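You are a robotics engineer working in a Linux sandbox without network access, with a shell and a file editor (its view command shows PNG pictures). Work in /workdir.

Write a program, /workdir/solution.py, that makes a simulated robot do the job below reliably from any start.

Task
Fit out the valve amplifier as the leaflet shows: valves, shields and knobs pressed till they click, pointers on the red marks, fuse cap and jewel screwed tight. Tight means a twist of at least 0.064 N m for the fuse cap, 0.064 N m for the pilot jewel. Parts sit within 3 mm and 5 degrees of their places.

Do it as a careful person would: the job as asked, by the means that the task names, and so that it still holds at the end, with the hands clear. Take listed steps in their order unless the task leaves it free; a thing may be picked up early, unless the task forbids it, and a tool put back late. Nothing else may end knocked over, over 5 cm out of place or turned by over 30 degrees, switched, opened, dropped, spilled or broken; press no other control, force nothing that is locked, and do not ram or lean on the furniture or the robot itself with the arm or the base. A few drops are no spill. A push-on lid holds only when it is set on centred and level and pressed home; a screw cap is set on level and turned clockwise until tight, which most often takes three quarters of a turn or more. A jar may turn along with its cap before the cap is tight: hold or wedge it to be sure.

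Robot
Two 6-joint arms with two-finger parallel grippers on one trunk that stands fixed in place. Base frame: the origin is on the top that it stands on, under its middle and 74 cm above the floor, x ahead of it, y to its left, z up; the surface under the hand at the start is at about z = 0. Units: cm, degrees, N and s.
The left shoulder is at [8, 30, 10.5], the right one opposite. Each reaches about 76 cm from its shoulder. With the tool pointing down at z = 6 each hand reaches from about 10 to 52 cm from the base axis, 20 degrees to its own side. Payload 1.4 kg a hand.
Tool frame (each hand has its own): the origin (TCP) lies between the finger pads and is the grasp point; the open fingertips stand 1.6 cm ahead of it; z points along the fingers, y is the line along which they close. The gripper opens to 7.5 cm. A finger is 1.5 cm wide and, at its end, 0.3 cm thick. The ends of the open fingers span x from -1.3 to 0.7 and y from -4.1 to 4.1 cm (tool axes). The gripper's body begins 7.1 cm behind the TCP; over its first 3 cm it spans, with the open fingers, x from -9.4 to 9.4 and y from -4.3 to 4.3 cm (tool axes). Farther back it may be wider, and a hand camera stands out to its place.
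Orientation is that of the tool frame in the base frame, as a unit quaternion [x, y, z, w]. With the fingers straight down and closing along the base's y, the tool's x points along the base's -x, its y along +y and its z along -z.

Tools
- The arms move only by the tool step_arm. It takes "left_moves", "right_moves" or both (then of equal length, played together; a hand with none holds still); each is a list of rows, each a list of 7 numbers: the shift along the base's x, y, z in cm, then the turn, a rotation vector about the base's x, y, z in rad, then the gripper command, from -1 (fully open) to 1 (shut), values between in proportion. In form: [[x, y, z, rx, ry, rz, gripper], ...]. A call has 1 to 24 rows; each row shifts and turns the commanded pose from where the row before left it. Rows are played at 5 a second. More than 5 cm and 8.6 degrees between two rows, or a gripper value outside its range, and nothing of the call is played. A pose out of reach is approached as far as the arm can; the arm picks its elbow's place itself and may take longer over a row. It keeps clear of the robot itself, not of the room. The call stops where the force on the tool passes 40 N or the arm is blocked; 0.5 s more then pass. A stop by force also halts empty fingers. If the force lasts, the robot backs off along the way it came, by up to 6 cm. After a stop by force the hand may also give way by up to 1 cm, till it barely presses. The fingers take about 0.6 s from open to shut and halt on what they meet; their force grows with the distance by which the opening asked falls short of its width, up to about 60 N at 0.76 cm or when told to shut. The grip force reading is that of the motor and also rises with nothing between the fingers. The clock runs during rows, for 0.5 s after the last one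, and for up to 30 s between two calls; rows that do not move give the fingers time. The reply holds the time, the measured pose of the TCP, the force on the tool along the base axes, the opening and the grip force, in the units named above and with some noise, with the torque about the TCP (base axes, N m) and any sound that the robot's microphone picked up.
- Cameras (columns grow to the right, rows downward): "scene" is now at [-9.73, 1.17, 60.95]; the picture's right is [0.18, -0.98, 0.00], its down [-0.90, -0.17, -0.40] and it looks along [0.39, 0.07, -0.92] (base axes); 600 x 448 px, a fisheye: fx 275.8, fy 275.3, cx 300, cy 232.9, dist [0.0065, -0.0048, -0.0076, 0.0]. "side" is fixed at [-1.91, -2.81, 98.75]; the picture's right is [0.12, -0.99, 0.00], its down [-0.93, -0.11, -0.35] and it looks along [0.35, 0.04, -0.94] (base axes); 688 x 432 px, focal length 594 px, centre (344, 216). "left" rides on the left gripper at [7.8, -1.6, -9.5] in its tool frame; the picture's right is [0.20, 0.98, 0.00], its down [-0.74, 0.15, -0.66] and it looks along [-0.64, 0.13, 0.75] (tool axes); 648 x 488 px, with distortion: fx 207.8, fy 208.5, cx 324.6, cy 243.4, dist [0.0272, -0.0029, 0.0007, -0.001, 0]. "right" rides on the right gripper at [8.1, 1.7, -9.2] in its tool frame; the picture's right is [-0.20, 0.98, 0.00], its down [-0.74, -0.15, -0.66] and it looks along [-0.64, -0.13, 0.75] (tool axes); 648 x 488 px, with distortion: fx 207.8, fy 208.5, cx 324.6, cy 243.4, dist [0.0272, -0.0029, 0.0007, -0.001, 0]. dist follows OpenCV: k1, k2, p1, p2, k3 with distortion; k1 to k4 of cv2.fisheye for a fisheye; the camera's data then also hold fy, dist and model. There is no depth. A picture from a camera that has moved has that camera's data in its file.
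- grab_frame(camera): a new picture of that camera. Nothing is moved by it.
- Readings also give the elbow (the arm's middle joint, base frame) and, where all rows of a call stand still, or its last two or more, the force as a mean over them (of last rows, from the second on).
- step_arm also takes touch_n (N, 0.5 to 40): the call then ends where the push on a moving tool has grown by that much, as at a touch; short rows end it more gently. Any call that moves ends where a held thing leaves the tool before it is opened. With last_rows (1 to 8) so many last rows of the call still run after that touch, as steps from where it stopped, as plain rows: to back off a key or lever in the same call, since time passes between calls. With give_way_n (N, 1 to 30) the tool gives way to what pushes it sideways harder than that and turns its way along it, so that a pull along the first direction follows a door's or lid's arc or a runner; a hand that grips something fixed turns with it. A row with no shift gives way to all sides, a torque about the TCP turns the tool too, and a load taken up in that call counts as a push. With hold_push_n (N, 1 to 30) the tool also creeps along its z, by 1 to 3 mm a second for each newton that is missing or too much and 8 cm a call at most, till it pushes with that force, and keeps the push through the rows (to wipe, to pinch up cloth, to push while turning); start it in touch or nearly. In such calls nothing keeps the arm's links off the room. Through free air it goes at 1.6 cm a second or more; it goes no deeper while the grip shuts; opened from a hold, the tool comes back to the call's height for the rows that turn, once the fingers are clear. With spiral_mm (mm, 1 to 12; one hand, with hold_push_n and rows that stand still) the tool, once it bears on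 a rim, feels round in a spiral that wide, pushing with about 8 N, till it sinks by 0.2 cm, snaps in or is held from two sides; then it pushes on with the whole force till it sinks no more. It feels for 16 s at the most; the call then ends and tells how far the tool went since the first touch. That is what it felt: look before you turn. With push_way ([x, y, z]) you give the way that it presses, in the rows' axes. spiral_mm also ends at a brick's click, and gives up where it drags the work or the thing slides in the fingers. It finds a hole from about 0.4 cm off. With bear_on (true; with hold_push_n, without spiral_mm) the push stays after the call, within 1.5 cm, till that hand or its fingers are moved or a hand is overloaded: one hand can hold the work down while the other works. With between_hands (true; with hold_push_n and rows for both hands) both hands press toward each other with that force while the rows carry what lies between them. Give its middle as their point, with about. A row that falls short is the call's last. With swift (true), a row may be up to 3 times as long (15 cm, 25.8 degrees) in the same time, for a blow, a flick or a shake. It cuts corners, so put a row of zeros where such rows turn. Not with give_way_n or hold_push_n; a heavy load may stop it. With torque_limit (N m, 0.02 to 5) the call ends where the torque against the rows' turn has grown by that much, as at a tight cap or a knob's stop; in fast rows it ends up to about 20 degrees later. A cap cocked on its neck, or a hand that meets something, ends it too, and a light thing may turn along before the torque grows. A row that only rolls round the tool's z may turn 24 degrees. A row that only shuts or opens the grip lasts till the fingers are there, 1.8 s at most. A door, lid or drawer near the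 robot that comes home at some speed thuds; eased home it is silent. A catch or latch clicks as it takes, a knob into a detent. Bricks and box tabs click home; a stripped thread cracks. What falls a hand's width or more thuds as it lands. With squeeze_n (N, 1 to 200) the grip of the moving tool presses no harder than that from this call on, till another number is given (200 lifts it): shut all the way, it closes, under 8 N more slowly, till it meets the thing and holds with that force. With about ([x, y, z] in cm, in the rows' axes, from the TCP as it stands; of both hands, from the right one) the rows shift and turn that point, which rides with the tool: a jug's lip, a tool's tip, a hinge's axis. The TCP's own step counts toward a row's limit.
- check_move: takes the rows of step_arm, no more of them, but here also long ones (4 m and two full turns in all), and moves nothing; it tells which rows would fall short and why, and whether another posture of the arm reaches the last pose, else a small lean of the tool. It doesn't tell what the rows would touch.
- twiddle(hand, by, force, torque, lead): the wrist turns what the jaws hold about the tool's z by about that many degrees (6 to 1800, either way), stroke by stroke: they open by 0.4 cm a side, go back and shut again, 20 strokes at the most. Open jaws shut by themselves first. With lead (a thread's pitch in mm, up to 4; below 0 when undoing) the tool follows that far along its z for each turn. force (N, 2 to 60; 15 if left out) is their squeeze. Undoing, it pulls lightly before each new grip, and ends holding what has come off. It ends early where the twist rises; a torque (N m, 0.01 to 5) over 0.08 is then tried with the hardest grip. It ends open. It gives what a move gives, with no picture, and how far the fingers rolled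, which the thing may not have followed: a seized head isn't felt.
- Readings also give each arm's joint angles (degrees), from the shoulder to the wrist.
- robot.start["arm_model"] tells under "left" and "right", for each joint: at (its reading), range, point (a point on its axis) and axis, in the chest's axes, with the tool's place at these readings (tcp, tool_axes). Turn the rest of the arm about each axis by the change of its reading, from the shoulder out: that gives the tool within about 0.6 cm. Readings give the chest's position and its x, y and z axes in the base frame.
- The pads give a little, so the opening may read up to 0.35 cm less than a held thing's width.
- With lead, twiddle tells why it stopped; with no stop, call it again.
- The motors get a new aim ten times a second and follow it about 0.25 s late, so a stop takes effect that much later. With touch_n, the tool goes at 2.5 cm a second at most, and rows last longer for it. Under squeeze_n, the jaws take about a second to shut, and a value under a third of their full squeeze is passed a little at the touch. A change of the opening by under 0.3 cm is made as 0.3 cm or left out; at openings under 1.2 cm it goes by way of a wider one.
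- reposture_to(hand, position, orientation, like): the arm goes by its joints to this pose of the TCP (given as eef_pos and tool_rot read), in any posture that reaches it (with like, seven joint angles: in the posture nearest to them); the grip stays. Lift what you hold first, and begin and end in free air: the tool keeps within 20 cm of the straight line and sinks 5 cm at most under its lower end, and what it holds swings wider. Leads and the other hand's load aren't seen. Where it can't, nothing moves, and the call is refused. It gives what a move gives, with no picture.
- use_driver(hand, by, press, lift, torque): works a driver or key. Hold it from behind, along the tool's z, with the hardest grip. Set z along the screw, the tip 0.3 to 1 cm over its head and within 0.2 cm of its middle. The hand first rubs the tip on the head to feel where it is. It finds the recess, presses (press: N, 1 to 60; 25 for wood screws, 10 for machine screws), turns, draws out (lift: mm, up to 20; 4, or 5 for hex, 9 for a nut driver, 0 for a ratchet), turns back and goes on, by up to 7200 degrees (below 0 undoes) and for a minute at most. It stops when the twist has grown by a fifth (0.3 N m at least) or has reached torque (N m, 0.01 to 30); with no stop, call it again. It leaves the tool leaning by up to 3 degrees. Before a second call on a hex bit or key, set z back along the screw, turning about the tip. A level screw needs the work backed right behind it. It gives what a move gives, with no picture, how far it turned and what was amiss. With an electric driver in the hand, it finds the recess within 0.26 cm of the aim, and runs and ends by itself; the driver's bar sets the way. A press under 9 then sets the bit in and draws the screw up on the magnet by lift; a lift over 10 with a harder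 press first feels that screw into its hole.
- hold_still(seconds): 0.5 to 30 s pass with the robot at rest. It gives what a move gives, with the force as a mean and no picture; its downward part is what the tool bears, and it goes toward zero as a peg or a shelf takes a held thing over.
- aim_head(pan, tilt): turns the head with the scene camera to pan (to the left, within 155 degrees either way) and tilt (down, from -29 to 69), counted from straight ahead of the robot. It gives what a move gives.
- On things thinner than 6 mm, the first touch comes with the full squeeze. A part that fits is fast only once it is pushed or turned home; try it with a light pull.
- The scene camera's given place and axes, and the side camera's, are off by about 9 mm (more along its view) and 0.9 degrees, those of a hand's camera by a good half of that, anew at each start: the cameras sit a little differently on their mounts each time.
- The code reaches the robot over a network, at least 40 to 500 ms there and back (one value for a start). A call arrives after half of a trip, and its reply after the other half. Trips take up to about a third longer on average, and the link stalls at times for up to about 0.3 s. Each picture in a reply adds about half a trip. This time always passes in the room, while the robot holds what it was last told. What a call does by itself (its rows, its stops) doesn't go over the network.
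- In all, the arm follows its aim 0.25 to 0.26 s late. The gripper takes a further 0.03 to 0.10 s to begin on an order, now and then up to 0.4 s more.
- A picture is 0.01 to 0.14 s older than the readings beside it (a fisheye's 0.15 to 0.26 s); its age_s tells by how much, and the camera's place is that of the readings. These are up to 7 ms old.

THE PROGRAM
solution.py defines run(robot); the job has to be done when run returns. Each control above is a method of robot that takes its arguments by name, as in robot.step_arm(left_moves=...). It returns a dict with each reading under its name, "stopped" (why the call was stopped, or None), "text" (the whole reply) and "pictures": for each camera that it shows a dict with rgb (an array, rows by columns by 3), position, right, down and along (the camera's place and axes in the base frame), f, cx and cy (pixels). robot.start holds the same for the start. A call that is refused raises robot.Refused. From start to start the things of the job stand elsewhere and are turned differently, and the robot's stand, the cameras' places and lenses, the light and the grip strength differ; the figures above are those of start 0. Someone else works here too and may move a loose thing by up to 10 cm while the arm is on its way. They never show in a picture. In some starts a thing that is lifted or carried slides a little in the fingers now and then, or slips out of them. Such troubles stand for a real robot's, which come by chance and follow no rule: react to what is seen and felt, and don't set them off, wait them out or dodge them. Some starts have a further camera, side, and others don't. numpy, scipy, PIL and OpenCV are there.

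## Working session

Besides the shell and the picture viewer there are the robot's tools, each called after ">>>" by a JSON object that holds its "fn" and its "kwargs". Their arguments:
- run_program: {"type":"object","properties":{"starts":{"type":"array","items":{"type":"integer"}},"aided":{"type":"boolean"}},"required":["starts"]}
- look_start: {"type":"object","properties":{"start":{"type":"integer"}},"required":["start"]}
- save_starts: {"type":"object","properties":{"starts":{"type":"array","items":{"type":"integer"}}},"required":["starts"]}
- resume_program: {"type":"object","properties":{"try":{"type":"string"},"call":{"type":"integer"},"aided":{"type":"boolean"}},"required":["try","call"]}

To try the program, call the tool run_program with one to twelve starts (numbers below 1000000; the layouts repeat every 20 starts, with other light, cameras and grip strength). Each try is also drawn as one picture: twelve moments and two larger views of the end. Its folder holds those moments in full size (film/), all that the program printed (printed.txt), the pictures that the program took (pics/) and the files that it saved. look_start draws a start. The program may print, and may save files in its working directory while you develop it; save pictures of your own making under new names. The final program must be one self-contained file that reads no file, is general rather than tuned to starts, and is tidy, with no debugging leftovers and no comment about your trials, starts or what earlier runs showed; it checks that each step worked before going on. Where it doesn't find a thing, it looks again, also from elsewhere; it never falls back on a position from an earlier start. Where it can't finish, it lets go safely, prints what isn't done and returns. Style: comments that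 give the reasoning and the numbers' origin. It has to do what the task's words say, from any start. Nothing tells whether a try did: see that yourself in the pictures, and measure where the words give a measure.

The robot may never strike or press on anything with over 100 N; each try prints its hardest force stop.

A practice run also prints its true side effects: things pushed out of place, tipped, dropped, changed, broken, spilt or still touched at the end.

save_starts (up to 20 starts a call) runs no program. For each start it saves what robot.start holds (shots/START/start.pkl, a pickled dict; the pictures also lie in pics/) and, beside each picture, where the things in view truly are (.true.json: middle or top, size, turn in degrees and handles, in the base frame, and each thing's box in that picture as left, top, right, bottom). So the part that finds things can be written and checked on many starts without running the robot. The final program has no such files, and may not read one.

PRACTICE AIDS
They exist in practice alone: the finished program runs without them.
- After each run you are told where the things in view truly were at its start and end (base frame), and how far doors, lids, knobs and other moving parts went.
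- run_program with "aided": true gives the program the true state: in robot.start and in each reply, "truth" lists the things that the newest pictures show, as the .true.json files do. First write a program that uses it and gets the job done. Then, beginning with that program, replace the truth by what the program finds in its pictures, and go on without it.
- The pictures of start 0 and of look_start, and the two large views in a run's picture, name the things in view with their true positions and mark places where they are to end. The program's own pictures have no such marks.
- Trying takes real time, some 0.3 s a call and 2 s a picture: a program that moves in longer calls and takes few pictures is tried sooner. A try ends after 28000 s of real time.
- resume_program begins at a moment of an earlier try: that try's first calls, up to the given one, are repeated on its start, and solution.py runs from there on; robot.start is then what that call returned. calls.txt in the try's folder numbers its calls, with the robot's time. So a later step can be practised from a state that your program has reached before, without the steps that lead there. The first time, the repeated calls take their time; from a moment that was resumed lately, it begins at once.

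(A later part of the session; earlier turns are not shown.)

```bash
cd /workdir && cat dev/p1_core.py dev/p2_panel.py
```

```text
import base64
import contextlib
import dataclasses
import functools
import itertools
import re
import zlib

import cv2
import numpy as np
from scipy.spatial.transform import Rotation

# ---------------------------------------------------------------------------------------------
# Poses are 4 x 4 matrices, lengths are in cm. The chassis frame has its origin in the middle of
# the panel, x toward the transformers, y to the left and z up.
# ---------------------------------------------------------------------------------------------

UP = np.array([0.0, 0.0, 1.0])
PANEL_HEIGHT = 6.52                  # over the table; the chassis stands on the job board
TABLE_Z, MAT_Z, RACK_Z = -PANEL_HEIGHT, -5.4, -3.7  # table, board's mat and racks' top, from the panel


class Failed(Exception):
    """A step didn't work; the text tells what is amiss."""


def unit(v):
    return v / (np.linalg.norm(v, axis=-1, keepdims=True) + 1e-12)


def turn(vector):
    return cv2.Rodrigues(np.asarray(vector, float))[0]


def turn_of(rotation):
    return Rotation.from_matrix(rotation[:3, :3]).as_rotvec()


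def yaw(degrees):
    return turn(UP * np.radians(degrees))


def wrap(degrees):
    return (degrees + 180) % 360 - 180


def pose(place, rotation=np.eye(3)):
    result = np.eye(4)
    result[:3, :3], result[:3, 3] = rotation, place
    return result


def inverse(frame):
    return pose(-frame[:3, 3] @ frame[:3, :3], frame[:3, :3].T)


def carry(frame, points):
    return np.asarray(points, float) @ frame[:3, :3].T + frame[:3, 3]


def nudged(frame, step):
    """The frame shifted by step[:3] and turned about its own origin by step[3:], in outer axes."""
    return pose(frame[:3, 3] + step[:3], turn(step[3:]) @ frame[:3, :3])


def step_between(first, second):
    return np.r_[second[:3, 3] - first[:3, 3], turn_of(second[:3, :3] @ first[:3, :3].T)]


def raised(frame, height):
    return pose(frame[:3, 3] + UP * height, frame[:3, :3])


def pointing(tilt, heading):
    """Tool axes with the fingers `tilt` degrees off straight down, toward `heading`, jaws level."""
    return yaw(heading) @ turn([0, -np.radians(tilt), 0]) @ np.diag([-1.0, 1.0, -1.0])


class Arm:
    """Kinematics from robot.start["arm_model"], in degrees. Its third joint is a dummy."""

    JOINTS = [0, 1, 3, 4, 5, 6]

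    def __init__(self, start, side):
        model, chest = start["arm_model"][side], np.array(start["chest position"])
        self.at = np.array(model["at"])[self.JOINTS]
        self.low, self.high = np.array(model["range"])[self.JOINTS].T
        self.points = np.array(model["point"])[self.JOINTS] + chest
        self.axes = unit(np.array(model["axis"])[self.JOINTS])
        axes = Rotation.from_matrix(np.array(model["tool_axes"]).T).as_matrix()
        self.tool = pose(np.array(model["tcp"]) + chest, axes)
        self.foot = self.points[0]

    def chain(self, joints):
        """The tool's pose, and a point on each joint's axis with its direction."""
        frame, points, axes = np.eye(4), [], []
        for point, axis, angle in zip(self.points, self.axes, np.radians(joints - self.at)):
            points.append(frame[:3, :3] @ point + frame[:3, 3])
            axes.append(frame[:3, :3] @ axis)
            rotation = turn(axis * angle)
            frame = frame @ pose(point - rotation @ point, rotation)
        return frame @ self.tool, np.array(points), np.array(axes)

    def forward(self, joints):
        return self.chain(joints)[0]

    def jacobian(self, joints, at):
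        """Shift (cm) of the point `at` and turn (rad), for one radian of each joint."""
        _, points, axes = self.chain(joints)
        return np.vstack([np.cross(axes, at - points).T, axes.T])

    def solve(self, goal, joints):
        """Joint angles for a pose, or None. A radian counts as 20 cm, about the hand's length."""
        weight = np.array([1, 1, 1, 20, 20, 20.0])
        joints = np.array(joints, float)
        for _ in range(25):
            frame, points, axes = self.chain(joints)
            error = step_between(frame, goal) * weight
            if np.abs(error).max() < 2e-3:
                return joints
            slope = np.vstack([np.cross(axes, frame[:3, 3] - points).T, axes.T * 20])
            change = np.linalg.solve(slope.T @ slope + 0.02 * np.eye(6), slope.T @ error)
            joints += np.degrees(change) * min(1, 0.5 / np.abs(change).max())
        return None

    def room(self, joints):
        """Degrees to the nearest joint limit; the stretched elbow (at about 15) counts as one."""
        if joints is None:
            return -90.0
        return min((joints - self.low).min(), (self.high - joints).min(), joints[2] - 22)

    def weight_torques(self, joints):
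        """Rough torque (N m) of the links' weight on each joint: it only shapes the sag."""
        frame, points, axes = self.chain(joints)
        middles = [(points[1] + points[2]) / 2, (points[2] + points[3]) / 2,
                   frame[:3, 3] - 11 * frame[:3, 2]]
        newtons = [15, 10, 12]
        return np.array([sum(newtons[k] * np.cross(middles[k] - points[j], -UP) @ axes[j] / 100
                             for k in range(max(min(j, 3) - 1, 0), 3)) for j in range(6)])


class View:
    """A picture with its lens. The camera (x right, y down) is said to be at `given` in the base
    frame; `frame` is where it truly is in the chassis frame, once that is known."""

    def __init__(self, picture):
        self.rgb = np.asarray(picture["rgb"], np.float32)
        self.focal = np.array([picture["f"], picture.get("fy", picture["f"])], float)
        self.centre = np.array([picture["cx"], picture["cy"]], float)
        self.dist = np.array(picture.get("dist", np.zeros(5)), float)
        self.fisheye = picture.get("model") == "fisheye"
        axes = np.array([picture["right"], picture["down"], picture["along"]], float).T
        self.given = pose(picture["position"], Rotation.from_matrix(axes).as_matrix())
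        self.frame = self.given
        self.marks = 0  # how many marks of the panel's print placed this view
        self.fingers = []  # tool pose and opening of each hand that may hide things
        self.fields = {}

    def pixels(self, points, frame=None):
        frame = self.frame if frame is None else frame
        local = (np.asarray(points, float) - frame[:3, 3]) @ frame[:3, :3]
        if self.fisheye:
            radius = np.hypot(local[..., 0], local[..., 1]) + 1e-9
            angle = np.arctan2(radius, local[..., 2])
            bent = angle * np.polyval(np.r_[self.dist[::-1], 1], angle ** 2)
            return local[..., :2] * (bent / radius)[..., None] * self.focal + self.centre
        k1, k2, p1, p2, k3 = self.dist
        depth = np.maximum(local[..., 2], 1e-3)
        x, y = local[..., 0] / depth, local[..., 1] / depth
        r2 = np.minimum(x * x + y * y, 5)  # beyond the picture's corners the polynomial folds back
        gain = 1 + r2 * (k1 + r2 * (k2 + r2 * k3))
        bent = np.stack([x * gain + 2 * p1 * x * y + p2 * (r2 + 2 * x * x),
                         y * gain + p1 * (r2 + 2 * y * y) + 2 * p2 * x * y], -1)
        return bent * self.focal + self.centre

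    def pixel_slopes(self, points, frame):
        """Pixels, and how they move with a small step (see nudged) of the camera."""
        pixels = self.pixels(points, frame)
        moved = [self.pixels(points, nudged(frame, step)) for step in 1e-5 * np.eye(6)]
        return pixels, (np.stack(moved, -1) - pixels[..., None]) / 1e-5

    def inside(self, pixels, margin=2):
        size = np.array(self.rgb.shape[1::-1]) - 1
        return ((pixels > margin) & (pixels < size - margin)).all(-1)

    def sample(self, pixels, image=None, how=cv2.INTER_CUBIC):
        """The picture (or an image of its size) at an array of pixels with two leading axes."""
        where = np.clip(pixels, -10, 5000).astype(np.float32)
        image = self.rgb if image is None else image
        return cv2.remap(image, where, None, how, borderMode=cv2.BORDER_REPLICATE)

    def edge_field(self, blur):
        """Toward the brighter side at each pixel, in the colour that changes most there.

        The length is near 1 on a clear edge and near 0 where only grain (about 3 grey levels)
        changes the picture, so that a glare counts no more than any other edge.
        """
        if blur not in self.fields:
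            smooth = cv2.GaussianBlur(self.rgb, (0, 0), blur)
            slopes = np.stack(np.gradient(smooth, axis=(1, 0)), -1)
            strongest = (slopes ** 2).sum(-1).argmax(-1)
            slope = np.take_along_axis(slopes, strongest[..., None, None], 2)[:, :, 0]
            floor = (1.6 + 0.018 * smooth.mean(-1, keepdims=True)) / (blur + 0.3)
            self.fields[blur] = slope / np.sqrt((slope ** 2).sum(-1, keepdims=True) + floor ** 2)
        return self.fields[blur]


def level_grid(x_range, y_range, z, per_cm):
    """Points of a level plane as a map seen from the robot: rows toward -x, columns toward -y."""
    xs = x_range[1] - (np.arange(round((x_range[1] - x_range[0]) * per_cm)) + 0.5) / per_cm
    ys = y_range[1] - (np.arange(round((y_range[1] - y_range[0]) * per_cm)) + 0.5) / per_cm
    return np.stack(np.broadcast_arrays(xs[:, None], ys[None, :], z), -1)


# ---------------------------------------------------------------------------------------------
# The arms' readings are millimetres and degrees off, so the hand cameras are placed by the
# lettering and dials on the panel, and each such fix teaches a model of the arms' errors.
# ---------------------------------------------------------------------------------------------

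# The panel's print from x = 3 to -8 and y = 15 to -15 cm: 16 pixels a cm, 2 bits of ink a pixel.
PRINT_PER_CM = 16
PRINT = np.frombuffer(zlib.decompress(base64.b64decode("""
@PRINT@
""")), np.uint8)
PRINT = (PRINT[:, None] >> np.array([6, 4, 2, 0]) & 3).reshape(176, 480).astype(np.float32) / 3

# Marks on the print as (x, y, half height, half width). Whole words can be told apart from afar;
# small pieces stay usable where a finger or a part hides their neighbours.
ROWS_Y = (5.8, 0.0, -5.8)
WORDS = ([(2.3, 5.8, 0.4, 1.95), (-4.17, 12.2, 0.5, 1.8), (-4.17, -12.2, 0.5, 1.3),
          (-6.8, 11.85, 0.6, 2.8), (-6.8, -11.95, 0.5, 1.9)]
         + [(2.3, y, 0.4, 1.2) for y in ROWS_Y[1:]]
         + [(-7.55, y, 0.38, 1.35) for y in ROWS_Y]
         + [(-0.4, y + 2.3, 0.45, 0.55) for y in ROWS_Y]
         + [(-3.5, y, 0.8, 1.25) for y in ROWS_Y])
PIECES = ([(2.3, y, 0.4, 0.7) for y in (7.0, 5.8, 4.6, 0.55, -0.55, -5.25, -6.35)]
          + [(-4.17, y, 0.45, 0.9) for y in (13.0, 11.3, -12.2)]
          + [(-6.8, y, 0.55, 0.95) for y in (13.6, 11.85, 10.1, -11.1, -12.8)]
          + [(-7.55, y + side, 0.38, 0.7) for y in ROWS_Y for side in (-0.6, 0.6)]
          + [(-0.4, y + 2.3, 0.42, 0.5) for y in ROWS_Y]
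          + [(-3.3, y, 0.65, 0.4) for y in ROWS_Y]
          + [(x, y + side * dy, 0.35, 0.4) for y in ROWS_Y for side in (-1, 1)
             for x, dy in ((-3.87, 0.83), (-4.47, 1.43), (-5.3, 1.65), (-6.13, 1.43))])


def peak_offset(before, at, after):
    """Where a parabola through three samples has its top, counted from the middle one."""
    return 0.5 * (before - after) / np.minimum(before - 2 * at + after, -1e-9)


def match_print(view, camera, marks, reach, peaks):
    """Looks for marks within `reach` cm of where the camera (in the chassis frame) would see them.

    Gives the marks' numbers, their points on the panel and the pixels where they were found.
    """
    scale, pad = PRINT_PER_CM, int(reach * PRINT_PER_CM) + 1
    edge = (pad + 8) / scale
    grid = level_grid((-8 - edge, 3 + edge), (-15 - edge, 15 + edge), 0, scale)
    pixels = view.pixels(grid, camera)
    green = cv2.GaussianBlur(view.sample(pixels, view.rgb[..., 1].copy()), (0, 0), 0.6)
    # Ink is the share of light missing against the paper nearby, so shadows drop out.
    paper = cv2.morphologyEx(cv2.GaussianBlur(green, (0, 0), 0.8), cv2.MORPH_CLOSE, np.ones((9, 9)))
    ink = np.clip(1 - (green + 4) / (paper + 4), -0.1, 1)
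    sheet = cv2.copyMakeBorder(PRINT, *[pad + 8] * 4, cv2.BORDER_CONSTANT)
    taps = np.stack(np.meshgrid(np.arange(-6, 7), np.arange(-6, 7), indexing="ij"), -1)
    found = []
    for number, (x, y, high, wide) in enumerate(marks):
        row, col = int((3 + edge - x) * scale), int((15 + edge - y) * scale)
        high, wide = int(high * scale), int(wide * scale)
        slope = np.stack([pixels[row + 1, col], pixels[row, col + 1]], 1) - pixels[row, col, :, None]
        coarsest = np.linalg.svd(slope, compute_uv=False)[1] * scale  # pixels a cm
        if not view.inside(pixels[row, col], 4) or coarsest < 2.5:
            continue
        # Blur the print as the camera does: by about 0.7 of its pixels.
        blur = np.exp(-0.5 * np.sum((taps @ slope.T) ** 2, -1) / 0.7 ** 2).astype(np.float32)
        patch = sheet[row - high - 6:row + high + 7, col - wide - 6:col + wide + 7]
        patch = cv2.filter2D(patch, -1, blur / blur.sum())[6:-6, 6:-6]
        area = ink[row - high - pad:row + high + pad + 1, col - wide - pad:col + wide + pad + 1]
        score = cv2.matchTemplate(area, patch, cv2.TM_CCOEFF_NORMED)
        for _ in range(peaks):
            v, u = np.unravel_index(score.argmax(), score.shape)
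            if score[v, u] < (0.5 if peaks > 1 else 0.68):
                break
            contrast = area[v:v + 2 * high + 1, u:u + 2 * wide + 1].std() / patch.std()
            if 0 < min(u, v) and max(u, v) < 2 * pad and 0.25 < contrast < 2:
                shift = np.array([v + peak_offset(*score[v - 1:v + 2, u]) - pad,
                                  u + peak_offset(*score[v, u - 1:u + 2]) - pad, 0]) / scale
                found.append((number, grid[row, col], view.pixels(grid[row, col] - shift, camera)))
            score[max(v - 5, 0):v + 6, max(u - 8, 0):u + 9] = 0
    return [np.array(column) for column in zip(*found)] if found else [np.zeros(0)] * 3


class Calibration:
    """A Kalman filter over both arms' errors and the chassis' place.

    For each arm: joint offsets (rad), sag (rad per N m), the camera's seat on the hand (cm and
    rad, tool axes) and a rest that holds only near the present pose (cm and rad, base axes).
    """

    OFFSET, SAG, SEAT, REST = (slice(6 * k, 6 * k + 6) for k in range(4))
    FIRST = {"left": 0, "right": 24}
    CHASSIS = slice(48, 51)
    REST_SPREAD = np.r_[[0.15] * 3, np.radians([0.35] * 3)]

    def __init__(self, arms, seats):
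        self.arms, self.seats = arms, seats
        # The spreads follow the task's figures: 2 to 6 degrees at the tool, 5 mm at the camera.
        spread = np.r_[np.radians([1, 1.5, 1.5, 2, 2, 2]), np.radians([0.1, 0.3, 0.3, 0.5, 0.5, 0.1]),
                       [0.5] * 3, np.radians([0.6] * 3), self.REST_SPREAD]
        self.state = np.zeros(51)
        self.cover = np.diag(np.r_[spread, spread, 0, 0, 0] ** 2)
        self.last_seen = {}

    def set_chassis(self, x, y, degrees, spread):
        self.state[self.CHASSIS] = x, y, np.radians(degrees)
        self.cover[self.CHASSIS, :] = self.cover[:, self.CHASSIS] = 0
        self.cover[self.CHASSIS, self.CHASSIS] = np.diag([spread, spread, spread / 25]) ** 2

    def located(self):
        """Whether a hand camera has seen the chassis; the head alone may be 4 cm off."""
        return self.cover[48, 48] < 1.5 ** 2

    def chassis(self, state=None):
        x, y, angle = (self.state if state is None else state)[self.CHASSIS]
        return pose([x, y, PANEL_HEIGHT], turn(UP * angle))

    def kept(self, side, read):
        """The share of the rest that still holds: it fades over some 8 cm or 25 degrees."""
        step = step_between(self.last_seen.get(side, read), read)
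        return np.exp(-np.linalg.norm(step[:3]) / 8 - np.linalg.norm(step[3:]) / 0.45)

    def tool(self, side, read, joints, state=None):
        """The tool's true pose in the chassis frame for a reading."""
        own = (self.state if state is None else state)[self.FIRST[side]:]
        arm = self.arms[side]
        error = own[self.OFFSET] + own[self.SAG] * arm.weight_torques(joints)
        true = arm.forward(joints + np.degrees(error)) @ inverse(arm.forward(joints)) @ read
        return inverse(self.chassis(state)) @ nudged(true, own[self.REST] * self.kept(side, read))

    def seat(self, side, state=None):
        """The camera's true pose in the tool frame."""
        own = (self.state if state is None else state)[self.FIRST[side]:]
        return nudged(self.seats[side], own[self.SEAT])

    def camera(self, side, read, joints, state):
        """The camera's pose in the chassis frame, and its step for a change of the state."""
        chassis = self.chassis(state)
        tool = chassis @ self.tool(side, read, joints, state)
        camera, arm = tool @ self.seat(side, state), self.arms[side]
        slope = np.zeros((6, 51))
        own = slope[:, self.FIRST[side]:]
        own[:, self.OFFSET] = arm.jacobian(joints, camera[:3, 3])
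        own[:, self.SAG] = own[:, self.OFFSET] * arm.weight_torques(joints)
        own[:, self.SEAT] = np.kron(np.eye(2), tool[:3, :3])
        own[:, self.REST] = np.eye(6)
        own[:3, 21:24] = np.cross(np.eye(3), camera[:3, 3] - tool[:3, 3]).T
        slope[:2, 48:50] = -np.eye(2)
        slope[:, 50] = -np.r_[np.cross(UP, camera[:3, 3] - chassis[:3, 3]), UP]
        return inverse(chassis) @ camera, np.kron(np.eye(2), chassis[:3, :3].T) @ slope

    def updated(self, model, seen, noise, state):
        """State and covariance after pixels `seen`; model(state) gives pixels and their slopes."""
        for lenience in (8, 4, 2, 2):
            pixels, slope = model(state)
            miss = np.linalg.norm(seen - pixels, axis=1)
            spread = np.repeat(noise ** 2 + (miss / lenience) ** 2 + (miss > 6 * lenience * noise) * 1e4, 2)
            slope = slope.reshape(-1, 51)
            gain = np.linalg.solve(slope @ self.cover @ slope.T + np.diag(spread), slope @ self.cover).T
            state = self.state + gain @ ((seen - pixels).ravel() + slope @ (state - self.state))
        cover = self.cover - gain @ slope @ self.cover
        return state, (cover + cover.T) / 2

    def place(self, view, side, joints):
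        """Sets the view's true pose, from the panel's print as far as it is in sight."""
        read = view.given @ inverse(self.seats[side])
        rest = np.arange(51)[self.FIRST[side]:][self.REST]
        fade = np.ones(51)
        fade[rest] = 0.9 * self.kept(side, read)
        self.state, self.cover = self.state * fade, self.cover * np.outer(fade, fade)
        self.cover[rest, rest] += (1 - fade[rest] ** 2) * self.REST_SPREAD ** 2
        self.cover[self.CHASSIS, self.CHASSIS] += np.diag([0.01, 0.01, 0.0004]) ** 2
        self.last_seen[side] = read

        def model(points):
            def predict(state):
                camera, slope = self.camera(side, read, joints, state)
                pixels, moves = view.pixel_slopes(points, camera)
                return pixels, moves @ slope
            return predict

        state = self.guess_from_words(view, model, self.camera(side, read, joints, self.state)[0])
        for reach in (0.4, 0.25):
            _, points, seen = match_print(view, self.camera(side, read, joints, state)[0], PIECES, reach, 1)
            if len(points) < 4:
                view.marks = 0
                break
            state, cover = self.updated(model(points), seen, 0.25, state)
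            view.marks = int((np.linalg.norm(model(points)(state)[0] - seen, axis=1) < 0.8).sum())
        if view.marks >= max(4, 0.6 * len(points)):
            self.state, self.cover = state, cover
        else:
            view.marks = 0
        view.frame = self.camera(side, read, joints, self.state)[0]
        return view

    def learn_fingertips(self, side, views):
        """Ties the camera to the grip, from views with fully open jaws before changing ground.

        Only the fingers are dark in all of them, so the brightest of each pixel outlines them.
        """
        bright = np.max([cv2.GaussianBlur(view.rgb.mean(2), (0, 0), 0.5) for view in views], 0)
        tips = np.array([[0.6, -3.88, 1.6], [0.6, 3.88, 1.6]])  # the corners toward the camera
        along, across = np.meshgrid(np.arange(-35, 22, 0.2), np.arange(-30, 30, 0.2), indexing="ij")
        seen = []
        for tip in tips:
            end, root = views[0].pixels([tip, tip - [0.6, 0, 3]], self.seat(side))
            way = unit(end - root)
            normal = way[::-1] * [1, -1]
            grey = views[0].sample(end + along[..., None] * way + across[..., None] * normal, bright)
            labels = cv2.connectedComponents(np.uint8(grey < np.percentile(grey, [3, 60]).mean()))[1]
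            finger = labels == np.bincount(labels[0], labels[0] > 0).argmax()
            last = along[finger].max()
            seen.append(end + way * last + normal * across[finger & (along > last - 2)].mean())

        def predict(state):
            pixels, moves = views[0].pixel_slopes(tips, self.seat(side, state))
            slope = np.zeros((2, 2, 51))
            slope[..., self.FIRST[side]:][..., self.SEAT] = moves
            return pixels, slope

        if np.abs(predict(self.state)[0] - seen).max() > 12:
            return False
        self.state, self.cover = self.updated(predict, np.array(seen), 0.4, self.state)
        return True

    def guess_from_words(self, view, model, camera):
        """A first state: the one that three whole words suggest and most others agree with."""
        numbers, points, seen = match_print(view, camera, WORDS, 3.5 if self.located() else 6.5, 2)
        if len(set(numbers)) < 3:
            return self.state
        pixels, slope = model(points)(self.state)
        flat, miss = slope.reshape(-1, 51), (seen - pixels).ravel()
        joint = flat @ self.cover @ flat.T
        best, best_state = 3.0, self.state
        for trio in itertools.combinations(range(len(points)), 3):
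            if len(set(numbers[list(trio)])) < 3:
                continue
            rows = (2 * np.array(trio)[:, None] + [0, 1]).ravel()
            pull = np.linalg.solve(joint[np.ix_(rows, rows)] + 0.7 * np.eye(6), miss[rows])
            left = np.linalg.norm((miss - joint[:, rows] @ pull).reshape(-1, 2), axis=1)
            score = np.exp(-(left / 3) ** 2).sum() - pull @ miss[rows] / 40
            if score > best:
                best, best_state = score, self.state + self.cover @ flat[rows].T @ pull
        return best_state
```

```bash
cd /workdir && cat dev/p3_parts.py
```

```text
# ---------------------------------------------------------------------------------------------
# The parts, and finding them by their edges
# ---------------------------------------------------------------------------------------------

DARK, ANY, LIGHT = 1, 0, -1  # the shade inside an edge, which runs anticlockwise round that inside


def sides(shade, low, high):
    """Both outlines of a round piece from (radius, z) to (radius, z), as rows of an edge table.

    A row holds a point, the edge's direction there and its shade; x is toward the camera. From
    about eight radii away the outline lies 83 degrees round from the front.
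    """
    low, high = np.array(low), np.array(high)
    count = max(3, round(np.linalg.norm(high - low) / 0.4))
    rows = []
    for share in (np.arange(count) + 0.5) / count:
        (radius, z), (outward, upward) = low + share * (high - low), unit(high - low)
        for way in (1, -1):
            out = yaw(83 * way)[:, 0]
            rows.append([*(radius * out + z * UP), *(way * (outward * out + upward * UP)), shade])
    return rows


def arc(shade, radius, z, first=-70, last=70):
    """A piece of a ring, in degrees from the front."""
    count = max(6, round(np.radians(last - first) * radius / 0.3))
    turns = [yaw(angle) for angle in np.linspace(first, last, count)]
    return [[*(radius * axes[:, 0] + z * UP), *axes[:, 1], shade] for axes in turns]


def strip(shade, z, *corners, pitch=0.22):
    """Straight level edges from corner to corner; these turn with the part, not with the camera."""
    rows = []
    for first, second in itertools.pairwise(np.array(corners, float)):
        count = max(2, round(np.linalg.norm(second - first) / pitch))
        rows += [[*(first + (k + 0.5) / count * (second - first)), z, *unit(second - first), 0, shade]
                 for k in range(count)]
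    return rows


class Shape:
    """The edges that a part shows, in its own frame: z up its axis from its lowest point."""

    def __init__(self, rings, dome=None, strips=()):
        self.rings, self.strips = np.reshape(rings, (-1, 7)), np.reshape(strips, (-1, 7))
        self.dome = dome  # (shade, radius, height, z of its widest ring)
        self.size = len(self.rings) + len(self.strips) + 12 * bool(dome)

    def edges(self, eyes):
        """Points, directions and shades as seen from each of the eyes (in the part's frame)."""
        table = np.repeat(self.rings[None], len(eyes), 0)
        distance = np.hypot(eyes[:, :1], eyes[:, 1:2])
        if self.dome:
            shade, radius, height, z = self.dome
            rise = np.arctan2((eyes[:, 2:] - z) / height, distance / radius)
            back, up, angle = -radius * np.sin(rise), height * np.cos(rise), np.linspace(0.15, 2.99, 12)
            sin, cos = np.sin(angle), np.cos(angle)
            rows = np.broadcast_arrays(back * sin, radius * cos, z + up * sin,
                                       back * cos, -radius * sin, up * cos, shade)
            table = np.concatenate([table, np.stack(rows, -1)], 1)
        cos, sin = eyes[:, :1] / distance, eyes[:, 1:2] / distance
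        for x, y in ((0, 1), (3, 4)):
            table[..., x], table[..., y] = (cos * table[..., x] - sin * table[..., y],
                                            sin * table[..., x] + cos * table[..., y])
        table = np.concatenate([table, np.repeat(self.strips[None], len(eyes), 0)], 1)
        return table[..., :3], table[..., 3:6], table[0, :, 6]

    def outline(self, view, frames, hide):
        """The edges of the part at several poses: points, pixels, outward normals, shades, and
        whether each is in sight; hide(points, view) tells which aren't."""
        back = frames[:, :3, :3].transpose(0, 2, 1)
        eyes = ((view.frame[:3, 3] - frames[:, None, :3, 3]) @ frames[:, :3, :3])[:, 0]
        points, ways, shades = self.edges(eyes)
        points = points @ back + frames[:, None, :3, 3]
        pixels = view.pixels(points)
        along = unit(view.pixels(points + 0.01 * ways @ back) - pixels)
        return points, pixels, along[..., ::-1] * [-1, 1], shades, view.inside(pixels, 4) & ~hide(points, view)

    def evidence(self, view, frames, hide, blur):
        """For each pose: how many of its edge points the picture bears out, and how many it shows."""
        sums = []
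        for first in range(0, len(frames), 2000):
            _, pixels, normals, shades, shown = self.outline(view, frames[first:first + 2000], hide)
            field = view.sample(pixels, view.edge_field(blur), cv2.INTER_LINEAR)
            sums.append([(edge_agreement(field, normals, shades) * shown).sum(1), shown.sum(1)])
        return np.hstack(sums)

    def score(self, views, frames, hide, blur=0.7):
        """How well the pictures' edges agree with each pose: 0 by chance, near 1 at best."""
        agreed, shown = sum(self.evidence(view, frames, hide, blur) for view in views)
        return agreed / np.maximum(shown, 0.4 * self.size * len(views))

    def fit(self, views, frame, expected, cover, hide):
        """The pose near `frame` that puts the edges on the pictures' edges.

        `cover` is the covariance of the step (see nudged) from the `expected` pose.
        """
        offsets = np.arange(-12, 13) / 4
        for width in (1.6, 1.2, 0.9, 0.7, 0.7):
            normal = np.linalg.inv(cover)
            pull = normal @ step_between(frame, expected)
            for view in views:
                points, pixels, normals, shades, shown = self.outline(view, frame[None], hide)
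                points, pixels, normals = points[0], pixels[0], normals[0]
                across = pixels[:, None] + offsets[:, None] * normals[:, None]
                profile = np.mean([view.sample(across + aside * normals[:, None, ::-1] * [-1, 1])
                                   for aside in (-1, 0, 1)], 0)
                rise = profile[:, 4:] - profile[:, :-4]
                rise = np.where(shades[:, None, None], np.maximum(rise * shades[:, None, None], 0), rise)
                strength = np.linalg.norm(rise, axis=-1)
                peaks = (strength[:, 1:-1] >= strength[:, :-2]) & (strength[:, 1:-1] > strength[:, 2:])
                appeal = peaks * np.sqrt(strength[:, 1:-1]) * np.exp(-0.5 * (offsets[3:-3] / width) ** 2)
                miss = offsets[3:-3][appeal.argmax(1)]
                field = view.sample((pixels + miss[:, None] * normals)[None], view.edge_field(0.7))[0]
                weight = np.clip(edge_agreement(field, normals, shades), 0, 1) * peaks.any(1)
                # Neighbours share their errors, so a point counts as good to 0.7 pixels only.
                weight *= shown[0] / (1 + (miss / width) ** 2) ** 2 / 0.7 ** 2
                moved = [carry(nudged(frame, step) @ inverse(frame), points) for step in 1e-4 * np.eye(6)]
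                slope = ((view.pixels(moved) - pixels) * normals).sum(-1).T / 1e-4
                normal = normal + slope.T @ (weight[:, None] * slope)
                pull = pull + slope.T @ (weight * miss)
            frame = nudged(frame, np.linalg.solve(normal, pull))
        return frame


def edge_agreement(field, normals, shades):
    across = (field * normals).sum(-1)
    fitting = np.where(across * shades >= 0, across ** 2, 0)
    return fitting - ((field ** 2).sum(-1) - across ** 2)


def finger_flare(z):
    """The x of a finger's edge away from the camera; the other edge is straight, at x = 0.75."""
    return np.interp(-z, [-1.6, 0, 2, 5.3], [-0.6, -2.1, -4.2, -9.4])


def behind_fingers(points, eye, tool, width):
    """Which points a finger hides from the eye, with 1.5 mm to spare."""
    points, eye = carry(inverse(tool), points), carry(inverse(tool), eye)
    hidden = np.zeros(points.shape[:-1], bool)
    for y in (width / 2 + np.array([0.15, 0.5])) * [[1], [-1]]:
        for face in y:
            share = (face - points[..., 1]) / (eye[1] - points[..., 1] + 1e-9)
            x, _, z = np.moveaxis(points + share[..., None] * (eye - points), -1, 0)
            hidden |= (share > 0) & (share < 1) & (z < 1.75) & (x < 0.9) & (x > finger_flare(z) - 0.15)
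    return hidden


def below(z):
    return lambda points, view: points[..., 2] < z


def heading_of(frame):
    return np.degrees(np.arctan2(frame[1, 0], frame[0, 0]))


def standing(place, z, heading):
    return pose([place[0], place[1], z], yaw(heading))


def upright(points, degrees=0):
    """Poses at an array of points."""
    frames = np.tile(pose(np.zeros(3), yaw(degrees)), (points.size // 3, 1, 1))
    frames[:, :3, 3] = points.reshape(-1, 3)
    return frames


def octal_shape(base, length):
    """A big valve: dark base, light mica disc, glass, and the dark mirror under its top."""
    return Shape(sides(DARK, (1.57, 1.2), (1.64, base)) + arc(DARK, 1.55, 1.12) + arc(ANY, 1.34, base + 0.62)
                 + sides(ANY, (1.5, base + 0.5), (1.5, length - 1.3)) + arc(ANY, 1.32, length - 1.46),
                 dome=(ANY, 1.38, 0.8, length - 1.15))


@dataclasses.dataclass(eq=False)
class Kind:
    """A kind of part. Heights count from its foot, or for the foot itself from the panel."""

    name: str
    shape: Shape
    radius: float
    length: float
    width: float    # the jaws' opening when they hold it
    squeeze: float  # N
    tips: float     # how high the fingertips end on it
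    ahead: float    # how far ahead of the TCP the pads take it
    rim: float      # the foot's height where it first meets its seat,
    entered: float  # below which it has gone in,
    home: float     # and where it ends
    racked: bool = False
    ground: float = MAT_Z  # its foot's height where it waits
    hole: tuple = ()       # the edge of the hole that it stands in, where its own edges are too few

    def __post_init__(self):
        self.at_rest = Shape([*self.shape.rings, *self.hole], self.shape.dome, self.shape.strips)

    def grip(self, tilt):
        """The tool's pose on the part, whose x is the way that the hand heads."""
        axes = pointing(tilt, 0)
        over_tips = -axes[2, 2] * (1.6 - self.ahead) + 0.6 * abs(axes[2, 0])
        return pose(UP * (self.tips + over_tips) - axes[:, 2] * self.ahead, axes)

    def opening(self):
        return round(self.width + (0.9 if self is KNOB else 1.7), 1)

    def hull(self):
        ring = [self.radius * yaw(angle)[:, 0] for angle in range(0, 360, 60)]
        return np.vstack([ring + UP * z for z in np.linspace(0, self.length, 4)])


RECTIFIER = Kind("rectifier valve", octal_shape(3.5, 7.8), 1.65, 7.8, 3.0, 45, 3.75, 0, 1.2, 1.18, 0.08, True, -4.82)
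POWER = Kind("power valve", octal_shape(3.0, 9.2), 1.65, 9.2, 3.0, 45, 3.6, 0, 1.2, 1.18, 0.08, True, -4.82)
PREAMP = Kind("preamp valve", Shape(
    sides(ANY, (1.05, 1.0), (1.05, 4.4)) + sides(DARK, (0.57, 1.5), (0.57, 3.1)) + sides(DARK, (0.89, 3.7), (0.89, 4.1))
    + arc(DARK, 0.55, 1.4, -50, 50) + arc(ANY, 0.88, 3.82) + arc(ANY, 0.86, 1.24), dome=(ANY, 0.93, 0.7, 4.15)),
    1.05, 5.3, 2.0, 45, 2.2, 0.2, 0.8, 0.9, 0.13, True)
SHIELD = Kind("valve shield", Shape(
    sides(ANY, (1.51, 0.1), (1.51, 5.6)) + arc(ANY, 1.5, 0) + arc(ANY, 1.4, 5.84, 105, 255)
    + arc(ANY, 1.42, 5.85) + arc(DARK, 0.48, 5.85, 0, 320)),
    1.5, 5.85, 2.9, 45, 2.8, 0, 5.3, 1.0, 0)
FUSE = Kind("fuse", Shape(
    sides(ANY, (0.3, 0.1), (0.3, 2.5)) + sides(DARK, (0.3, 2.5), (0.3, 3.1)) + arc(ANY, 0.28, 0)
    + arc(ANY, 0.28, 3.19, 105, 255) + arc(ANY, 0.28, 3.19)),
    0.3, 3.2, 0.55, 15, 2.15, 1.1, 1.7, 0.5, 0, True, hole=arc(DARK, 0.42, 1.72, -110, 110))
CAP = Kind("fuse cap", Shape(
    sides(DARK, (1.04, 0.05), (1.04, 2.5)) + arc(DARK, 1.03, 0) + arc(DARK, 0.95, 2.68, 105, 255) + arc(ANY, 0.9, 2.68)),
    1.05, 2.7, 2.0, 20, 1.1, 0.8, 3.2, 1.4, 0.93)
JEWEL = Kind("pilot jewel", Shape(
    arc(DARK, 1.02, 1.16, -85, 85) + arc(ANY, 1.03, -0.04) + sides(ANY, (1.05, 0.1), (1.05, 1.1)),
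    dome=(DARK, 0.81, 0.83, 1.12)),
    1.05, 1.9, 2.0, 20, 0.35, 1.1, 1.4, 0.72, 0.33)
KNOB = Kind("pointer knob", Shape(
    sides(DARK, (1.12, 0.05), (1.12, 1.1)) + arc(DARK, 1.12, 0),
    strips=strip(LIGHT, 2.15, (0.35, -0.09), (1.7, -0.09)) + strip(LIGHT, 2.15, (1.7, 0.09), (0.35, 0.09))
    + strip(ANY, 2.15, (1.5, 0.12), (0.6, 0.47), (-1.28, 0.47), (-1.28, -0.47), (0.6, -0.47), (1.5, -0.12))),
    1.15, 2.2, 0.9, 55, 1.4, 1.2, 1.33, 1.15, 0.28)

# From the head: the light panel, the transformers' feet on it, and the foot of the dark front.
CHASSIS = Shape([], strips=(
    strip(LIGHT, 0, (2, 16), (-8.5, 16), (-8.5, -16), (2, -16), pitch=1) + strip(LIGHT, 0, (8.5, -8.5), (8.5, 8.5), pitch=1)
    + strip(DARK, 0, (2.3, 14.8), (2.3, 9.2), pitch=1) + strip(DARK, 0, (2.3, -9.2), (2.3, -14.8), pitch=1)
    + strip(DARK, MAT_Z, (-8.5, 16), (-8.5, -16), pitch=1.5)))


@dataclasses.dataclass(eq=False)
class Part:
    kind: Kind
    frame: np.ndarray  # of its foot, where it was last seen standing
    score: float = 1.0  # how surely it was seen


def redness(views, point):
    """From 0 on grey to 1 on a deep red, in the view where the point is the reddest."""
    colours = np.array([view.sample(view.pixels(point)[None, None])[0, 0] for view in views])
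    return np.clip(3 * (colours[:, 0] - 2 * colours[:, 1]) / (colours[:, 0] + 20), 0, 1).max()


def find_standing(views, kind, grid, hide):
    """The six likeliest parts of a kind on a level grid of 2.5 mm.

    Away from the panel's print each view is a few millimetres off, so each may shift the part.
    """
    shape, frames = Shape(kind.at_rest.rings, kind.at_rest.dome), upright(grid)  # the round edges first
    agreed = shown = 0
    for view in views:
        sums = shape.evidence(view, frames, hide, 1.0).reshape(2, *grid.shape[:2])
        agreed, shown = agreed + cv2.dilate(sums[0], np.ones((3, 3))), shown + sums[1]
    scores, parts = agreed / np.maximum(shown, 0.5 * shape.size * len(views)), []
    turns = np.arange(0, 360, 8) if kind is KNOB else [0]
    for _ in range(6):
        x, y, z = peak = grid[np.unravel_index(scores.argmax(), scores.shape)]
        scores[np.linalg.norm(grid - peak, axis=-1) < 1.5] = -1
        near = level_grid((x - 0.5, x + 0.5), (y - 0.5, y + 0.5), z, 8).reshape(-1, 3)
        frames = np.vstack([upright(near, degrees) for degrees in turns])
        sums = np.array([kind.at_rest.evidence(view, frames, hide, 0.7) for view in views])
        sums = sums.reshape(len(views), 2, len(turns), len(near))
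        best = sums[:, 0].max(-1).sum(0).argmax()
        agreed, shown = sums[:, 0, best], sums[:, 1, best].mean(-1)
        place = np.average(near[agreed.argmax(-1)], 0, np.maximum(agreed.max(-1), 0.01))
        score = agreed.max(-1).sum() / max(shown.sum(), 0.5 * kind.at_rest.size * len(views))
        if kind is JEWEL:  # its few edges fit many a round thing, but nothing else is so red
            score += 0.4 * redness(views, place + UP * 1.5) - 0.2
        parts.append(Part(kind, standing(place, z, turns[best]), score))
    return parts
```

```bash
cd /workdir && cat dev/p4_motion.py
```

```text
# ---------------------------------------------------------------------------------------------
# Moving a hand
# ---------------------------------------------------------------------------------------------

WIDE_OPEN = 7.5
MAST = np.array([[0, 0, z, 3.5] for z in range(0, 50, 4)])  # balls (x, y, z, radius) in the base frame
STIFFNESS = np.array([80, 80, 80, 10, 10, 10.0])  # N m/rad: force reading against joint lag


@functools.cache
def hand_points(width):
    """Points on the fingers, the palm and the camera, in the tool frame."""
    points = []
    for z in (1.6, 0.8, 0, -1, -2, -3, -4.3, -5.3, -7):
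        thick = np.interp(-z, [-1.6, 0, 7], [0.3, 0.45, 2.0])
        for x in np.linspace(0.75, finger_flare(z), 3 + int(-finger_flare(z) / 1.3)):
            points += [[x, side * (width / 2 + out), z] for side in (-1, 1) for out in (0, thick)]
    points += [[x, y, z] for x in (-9.4, -6, -3, 0, 3.5) for y in (-5, -2.5, 0, 2.5, 5) for z in (-7.1, -11)]
    points += [[x, y, z] for x, z in ((7.8, -8.3), (6, -10), (10, -10.5)) for y in (-3.2, 0, 3.2)]
    return np.array(points)


class Obstacles:
    """What a hand must keep clear of, in the chassis frame: fixed blocks and upright posts."""

    # (middle x, middle y, half length, half width, top): the body, the two transformers, and the
    # leaflet with the shelves behind.
    BLOCKS = np.array([[0, 0, 8.5, 16, 0], [5.3, 12, 3.1, 2.9, 5.2], [5.3, -12, 3.1, 2.9, 5.2],
                       [26, 0, 10, 60, 8]])

    def __init__(self):
        self.posts = {}  # (x, y, radius, top) of each loose part and each seat

    def table(self, skip):
        return np.reshape([post for key, post in self.posts.items() if key not in skip], (-1, 4))

    def gap(self, points, skip=()):
        """The least distance from the points to anything; below 0 where one is inside."""
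        points, posts = points[:, None], self.table(skip)
        aside = np.hstack([(np.abs(points[..., :2] - self.BLOCKS[:, :2]) - self.BLOCKS[:, 2:4]).max(-1),
                           np.linalg.norm(points[..., :2] - posts[:, :2], axis=-1) - posts[:, 2]])
        above = points[..., 2] - np.r_[self.BLOCKS[:, 4], posts[:, 3]]
        inside = np.minimum(np.maximum(aside, above), 0)
        return (np.hypot(np.maximum(aside, 0), np.maximum(above, 0)) + inside).min()

    def hide(self, points, eye, skip=()):
        """Which points a post or a transformer hides from the eye."""
        hidden = np.zeros(points.shape[:-1], bool)
        ray = eye - points
        run = np.linalg.norm(ray[..., :2], axis=-1)
        for x, y, radius, top in [*self.table(skip), *self.BLOCKS[1:3, [0, 1, 2, 4]]]:
            to_post = [x, y] - points[..., :2]
            along = (to_post * ray[..., :2]).sum(-1) / run
            half_chord = radius ** 2 - (to_post ** 2).sum(-1) + along ** 2
            entry = np.maximum(along - np.sqrt(np.abs(half_chord)), 0)
            hidden |= (half_chord > 0) & (along > 0) & (points[..., 2] + ray[..., 2] * entry / run < top)
        return hidden


class Hand:
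    """One arm. Goals are true poses of the tool in the chassis frame; `command` and `read` are in
    the base frame, as the motors count."""

    def __init__(self, robot, side, calibration, obstacles):
        self.robot, self.side, self.calibration, self.obstacles = robot, side, calibration, obstacles
        self.sign = 1 if side == "left" else -1
        self.arm = calibration.arms[side]
        self.other = self.stopped = None
        self.opening = WIDE_OPEN
        self.part, self.held = None, None  # what the jaws hold, and its pose in the tool frame
        self.grasped, self.belief = None, None  # that pose at the grasp, and how it may have slipped
        self.lead = np.zeros(6)  # degrees by which the joints are sent past their goal
        self.keep_off = 6.5  # cm from its own foot's axis; nearer, the robot holds the hand back
        self.clicks = 0  # how many have been heard in this hand's calls
        self.note(robot.start)
        self.command = self.read

    def note(self, reply):
        side = self.side
        self.read = pose(reply[side + "_eef_pos"], Rotation.from_quat(reply[side + "_tool_rot"]).as_matrix())
        self.angles = [float(angle) for angle in reply[side + "_joint angles"]]
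        coarse = np.array(self.angles)[Arm.JOINTS]
        fine = self.arm.solve(self.read, coarse)
        self.joints = coarse if fine is None else fine
        self.width = reply[side + "_gripper_width"]

    def call(self, control, **arguments):
        try:
            reply = control(**arguments)
        except self.robot.Refused as refusal:
            raise Failed(f"the robot refused a call: {refusal}") from None
        self.clicks += bool(re.search("heard:.*(snap|click)", reply["text"]))
        return reply

    def step(self, rows, **options):
        reply = self.call(self.robot.step_arm, **{self.side + "_moves": rows}, **options)
        self.note(reply)
        self.other.note(reply)
        self.stopped = reply["stopped"] or ("out of reach" if "out of reach" in reply["text"] else None)

    def relax(self):
        """Commands the pose that the tool has: after a stop or a search the robot has changed
        the command by an unknown amount, and only reposture_to takes an absolute one."""
        self.command = self.read
        quaternion = Rotation.from_matrix(self.read[:3, :3]).as_quat()
        self.note(self.call(self.robot.reposture_to, hand=self.side, position=self.read[:3, 3].tolist(),
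                            orientation=quaternion.tolist(), like=self.angles))

    def has_lost_part(self):
        return self.part is not None and self.width < 0.5 * self.part.kind.width

    def true(self):
        return self.calibration.tool(self.side, self.read, self.joints)

    def joints_for(self, goal, near=None):
        """The joint readings at which the tool truly is at the goal, or None."""
        read, joints = self.calibration.chassis() @ goal, self.joints if near is None else near
        for _ in range(3):
            joints = self.arm.solve(read, joints)
            if joints is None:
                return None
            read = read @ inverse(self.calibration.tool(self.side, read, joints)) @ goal
        return self.arm.solve(read, joints)

    def outward(self, place):
        """The heading from the arm's foot to a place."""
        way = place - carry(inverse(self.calibration.chassis()), self.arm.foot)
        return np.degrees(np.arctan2(way[1], way[0]))

    def need_joints(self, goal):
        joints = self.joints_for(goal)
        if self.arm.room(joints) < 0:
            raise Failed(f"the {self.side} arm can't reach {goal[:3, 3].round(1)}")
        return joints

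    def leaned(self, goal):
        """The goal, tilted about the jaws' line as far as the wrist needs that high up."""
        goals = [goal @ pose(np.zeros(3), turn([0, -lean, 0])) for lean in np.radians(range(0, 33, 4))]
        return next((goal for goal in goals if self.arm.room(self.joints_for(goal)) > 1.5), goal)

    def look(self):
        picture = self.call(self.robot.grab_frame, camera=self.side)["pictures"][self.side]
        view = self.calibration.place(View(picture), self.side, self.joints)
        self.read = view.given @ inverse(self.calibration.seats[self.side])
        view.fingers = [(hand.true(), hand.width) for hand in (self, self.other)]
        return view

    def jaws(self):
        return float(np.clip(1 - 2 * self.opening / WIDE_OPEN, -1, 1))

    def play(self, poses, **options):
        """Commands the poses one a row. True if all were played as asked."""
        rows = []
        for before, after in itertools.pairwise([self.command, *poses]):
            step = step_between(before, after)
            count = int(max(np.linalg.norm(step[:3]) / 4.5, np.linalg.norm(step[3:]) / 0.14)) + 1
            rows += [[*map(float, step / count), self.jaws()]] * count
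        for first in range(0, len(rows), 24):
            chunk = rows[first:first + 24]
            self.step(chunk, **options)
            for row in chunk:
                self.command = nudged(self.command, np.array(row[:6]))
            if self.stopped:
                self.relax()
            if self.has_lost_part():
                raise Failed(f"the {self.part.kind.name} slipped out of the fingers")
            if self.stopped:
                return False
        return True

    def play_joints(self, path, **options):
        low, high = self.arm.low + 0.3, self.arm.high - 0.3
        poses = [self.arm.forward(np.clip(joints + self.lead, low, high)) for joints in path]
        return self.play(poses, **options)

    def move(self, path):
        if not self.play_joints(path):
            self.keep_off += 0.5 * (self.stopped == "out of reach")
            raise Failed(f"the {self.side} arm was stopped: {self.stopped}")

    def grip(self, opening, squeeze=None):
        self.opening = opening
        self.play([self.command] * 3, **({} if squeeze is None else {"squeeze_n": squeeze}))

    def slide(self, goal, pace=0.6):
        """A straight move at `pace` cm a row."""
        start = self.arm.forward(self.arm.solve(self.command, self.joints) - self.lead)
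        step = step_between(start, self.arm.forward(self.need_joints(goal)))
        count = int(max(np.linalg.norm(step[:3]), 20 * np.linalg.norm(step[3:])) / pace) + 1
        path = [self.joints]
        for share in np.linspace(0, 1, count + 1)[1:]:
            joints = self.arm.solve(nudged(start, step * share), path[-1])
            path.append(path[-1] if joints is None else joints)
        self.move(path[1:] + path[-1:])

    def arrive(self, path, within, tries):
        """Goes along a path of joint angles in free air till it ends `within` so many cm of its end.

        Friction holds each joint about half a degree (3 mm at the tool) behind its command, and
        it sticks on small corrections. So the whole way is gone again, led by what was missing.
        """
        tip = self.arm.forward(path[-1]) @ (np.eye(4) if self.held is None else self.held)
        for tries_left in reversed(range(tries)):
            self.move(path)
            lag = path[-1] - self.joints
            miss = self.arm.jacobian(path[-1], tip[:3, 3])[:3] @ np.radians(lag)
            if np.linalg.norm(miss * [1, 1, 0.5]) < within or not tries_left:
                return
            self.lead = np.clip(self.lead + 0.8 * lag, -2.5, 2.5)

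    def settle(self, goal, within, tries=3):
        """Comes to rest at the goal, ready to go on down: each joint backs off by more than twice
        its friction and comes in the way that it will go on."""
        wanted = self.need_joints(goal)
        slope = self.arm.jacobian(wanted, self.arm.forward(wanted)[:3, 3])
        way = np.degrees(np.linalg.solve(slope, np.r_[-1.2 * UP, 0, 0, 0]))
        back = np.where(way < -0.2, -1, 1) * np.maximum(np.abs(way), 1.8)  # idle joints always one way
        self.arrive(wanted - np.outer([1, 1, 0.7, 0.4, 0.15, 0, 0], back), within, tries)

    def press(self, goal, forces):
        """Keeps the tool at the goal while the held part is pressed down, one force (N) a row.

        The wrist is eight times softer than the arm, so a command straight below would fold it
        and push sideways; each joint is led by just the torque that it has to bear.
        """
        joints = self.need_joints(goal)
        tip = (self.arm.forward(joints) @ self.held)[:3, 3]
        per_newton = np.degrees(self.arm.jacobian(joints, tip)[:3].T @ -UP / 100 / STIFFNESS)
        return self.play_joints(joints + np.outer(forces, per_newton))

    def feel_in(self):
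        """Lets the robot feel round in a spiral of 3 mm, where the held part bears on a rim."""
        self.step([[0.0] * 6 + [self.jaws()]], hold_push_n=4, spiral_mm=3, push_way=[0, 0, -1])
        self.relax()

    def outline(self, joints):
        """Balls (x, y, z, radius) round the forearm, the wrist and the hand, against the other arm."""
        tool, points, axes = self.arm.chain(joints)
        motor = points[4] + (points[4] - points[5]) @ axes[4] * axes[4] / 2  # it sticks out of the wrist
        balls = [[*p, 4.8] for p in np.linspace(points[2], points[3], 6)] + [[*motor, 5.8], [*points[5], 5]]
        hand = ((0, 0, -8.5, 6.5), (-6, 0, -7.5, 5.5), (8, 0, -10, 3.5), (-1.5, 0, -3, 5), (0, 0, 0, 4))
        return np.array(balls + [[*carry(tool, ball[:3]), ball[3]] for ball in hand])

    def apart(self, joints, others=None):
        """The gap to the head's mast and the other arm, where it is or at the joint angles `others`."""
        mine = self.outline(joints)
        theirs = np.vstack([MAST, self.other.outline(self.other.joints if others is None else others)])
        return (np.linalg.norm(mine[:, None, :3] - theirs[:, :3], axis=-1) - mine[:, 3:] - theirs[:, 3]).min()

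    def gap(self, points, skip=()):
        """The least distance from points of this hand to the obstacles and to its own foot."""
        from_foot = carry(self.calibration.chassis(), points) - self.arm.foot * [1, 1, 0]
        from_foot[:, 2] = np.maximum(from_foot[:, 2] - 10.5, 0)  # up to the shoulder
        return min(self.obstacles.gap(points, skip), np.linalg.norm(from_foot, axis=1).min() - self.keep_off)

    def clearance(self, joints, skip=()):
        """The gap round the hand and its load on a journey; the racks' top counts as the floor."""
        tool = self.calibration.tool(self.side, self.arm.forward(joints), joints)
        points = carry(tool, hand_points(round(max(self.width, self.opening), 1)))
        if self.part:
            points = np.vstack([points, carry(tool @ self.held, self.part.kind.hull())])
        return min(self.gap(points, skip), points[:, 2].min() - RACK_Z)

    def path_through(self, stations):
        """Rows of joint angles through the stations, about 1.8 cm or 6 degrees apart."""
        path = []
        for first, second in itertools.pairwise(stations):
            step = step_between(self.arm.forward(first), self.arm.forward(second))
            count = int(max(np.linalg.norm(step[:3]) / 1.8, np.abs(second - first).max() / 6)) + 1
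            path += list(np.linspace(first, second, count + 1)[1:]) + [second]
        return path

    def lifted(self, joints, height, back):
        """Joints for the tool higher up and nearer; it leans forward as far as the wrist needs."""
        tool = self.arm.forward(joints)
        out = (tool[:3, 3] - self.arm.foot) * [1, 1, 0]
        outward = unit(out)
        back = min(back, np.linalg.norm(out) - 22)  # any nearer, the camera meets the shoulder
        for lean in np.radians([0, 8, 16, 24, 32, 45]):
            step = np.r_[UP * height - outward * back, np.cross(outward, UP) * lean]
            found = self.arm.solve(nudged(tool, step), joints)
            if self.arm.room(found) > 1.5:
                return found
        return None

    def way_to(self, end, skip):
        """The lowest arch to these joints that keeps 1.5 cm clear, or as much as its ends do."""
        start = self.joints
        ends = [(self.arm.forward(joints)[:3, 3], self.clearance(joints, skip)) for joints in (start, end)]
        apart = min(2.0, self.apart(start), self.apart(end))

        def shortfall(joints):
            place = self.arm.forward(joints)[:3, 3]
            wanted = min([1.5] + [0.8 * gap + 0.1 * np.linalg.norm(place - at) for at, gap in ends])
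            return max(wanted - self.clearance(joints, skip), apart - self.apart(joints) - 0.5)

        best, best_path = 0.5, None
        lowest = min(at[2] for at, _ in ends)
        for over, back in [(None, 0), *itertools.product((2, 4, 6, 9, 12, 16, 20), (0, 4, 9))]:
            stations = [start, end]
            if over:
                stations[1:1] = [self.lifted(joints, max(lowest + over - at[2], 1), back)
                                 for joints, (at, _) in zip((start, end), ends)]
            if any(joints is None for joints in stations):
                continue
            path, worst = self.path_through(stations), 0
            for joints in path:
                worst = max(worst, shortfall(joints))
                if worst >= best:
                    break
            if worst < best:
                best, best_path = worst, path
            if best <= 0:
                break
        return best_path

    def travel(self, goal, skip=(), make_room=True):
        """Goes to the goal through free air; the other hand steps back if it is in the way."""
        end = self.need_joints(goal)
        path = self.way_to(end, skip) if self.apart(end) > 2 or not make_room else None
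        if path is None and make_room:
            self.other.step_back()
            path = self.way_to(end, skip)
        if path is None:
            raise Failed(f"the {self.side} arm has no clear way to {goal[:3, 3].round(1)}")
        self.move(path)

    def aimed(self, place, tilt, heading):
        """A pose for the left hand, mirrored for the right; tilted more and turned less as needed."""
        for more in (0, 8, 16, 24, 32):
            goal = pose(np.multiply(place, [1, self.sign, 1]), pointing(tilt + more, self.sign * heading * (1 - more / 40)))
            if self.arm.room(self.joints_for(goal)) > 3:
                break
        return goal

    def step_back(self):
        self.travel(self.aimed([-1, 26, 9], 25, 0), make_room=False)
```

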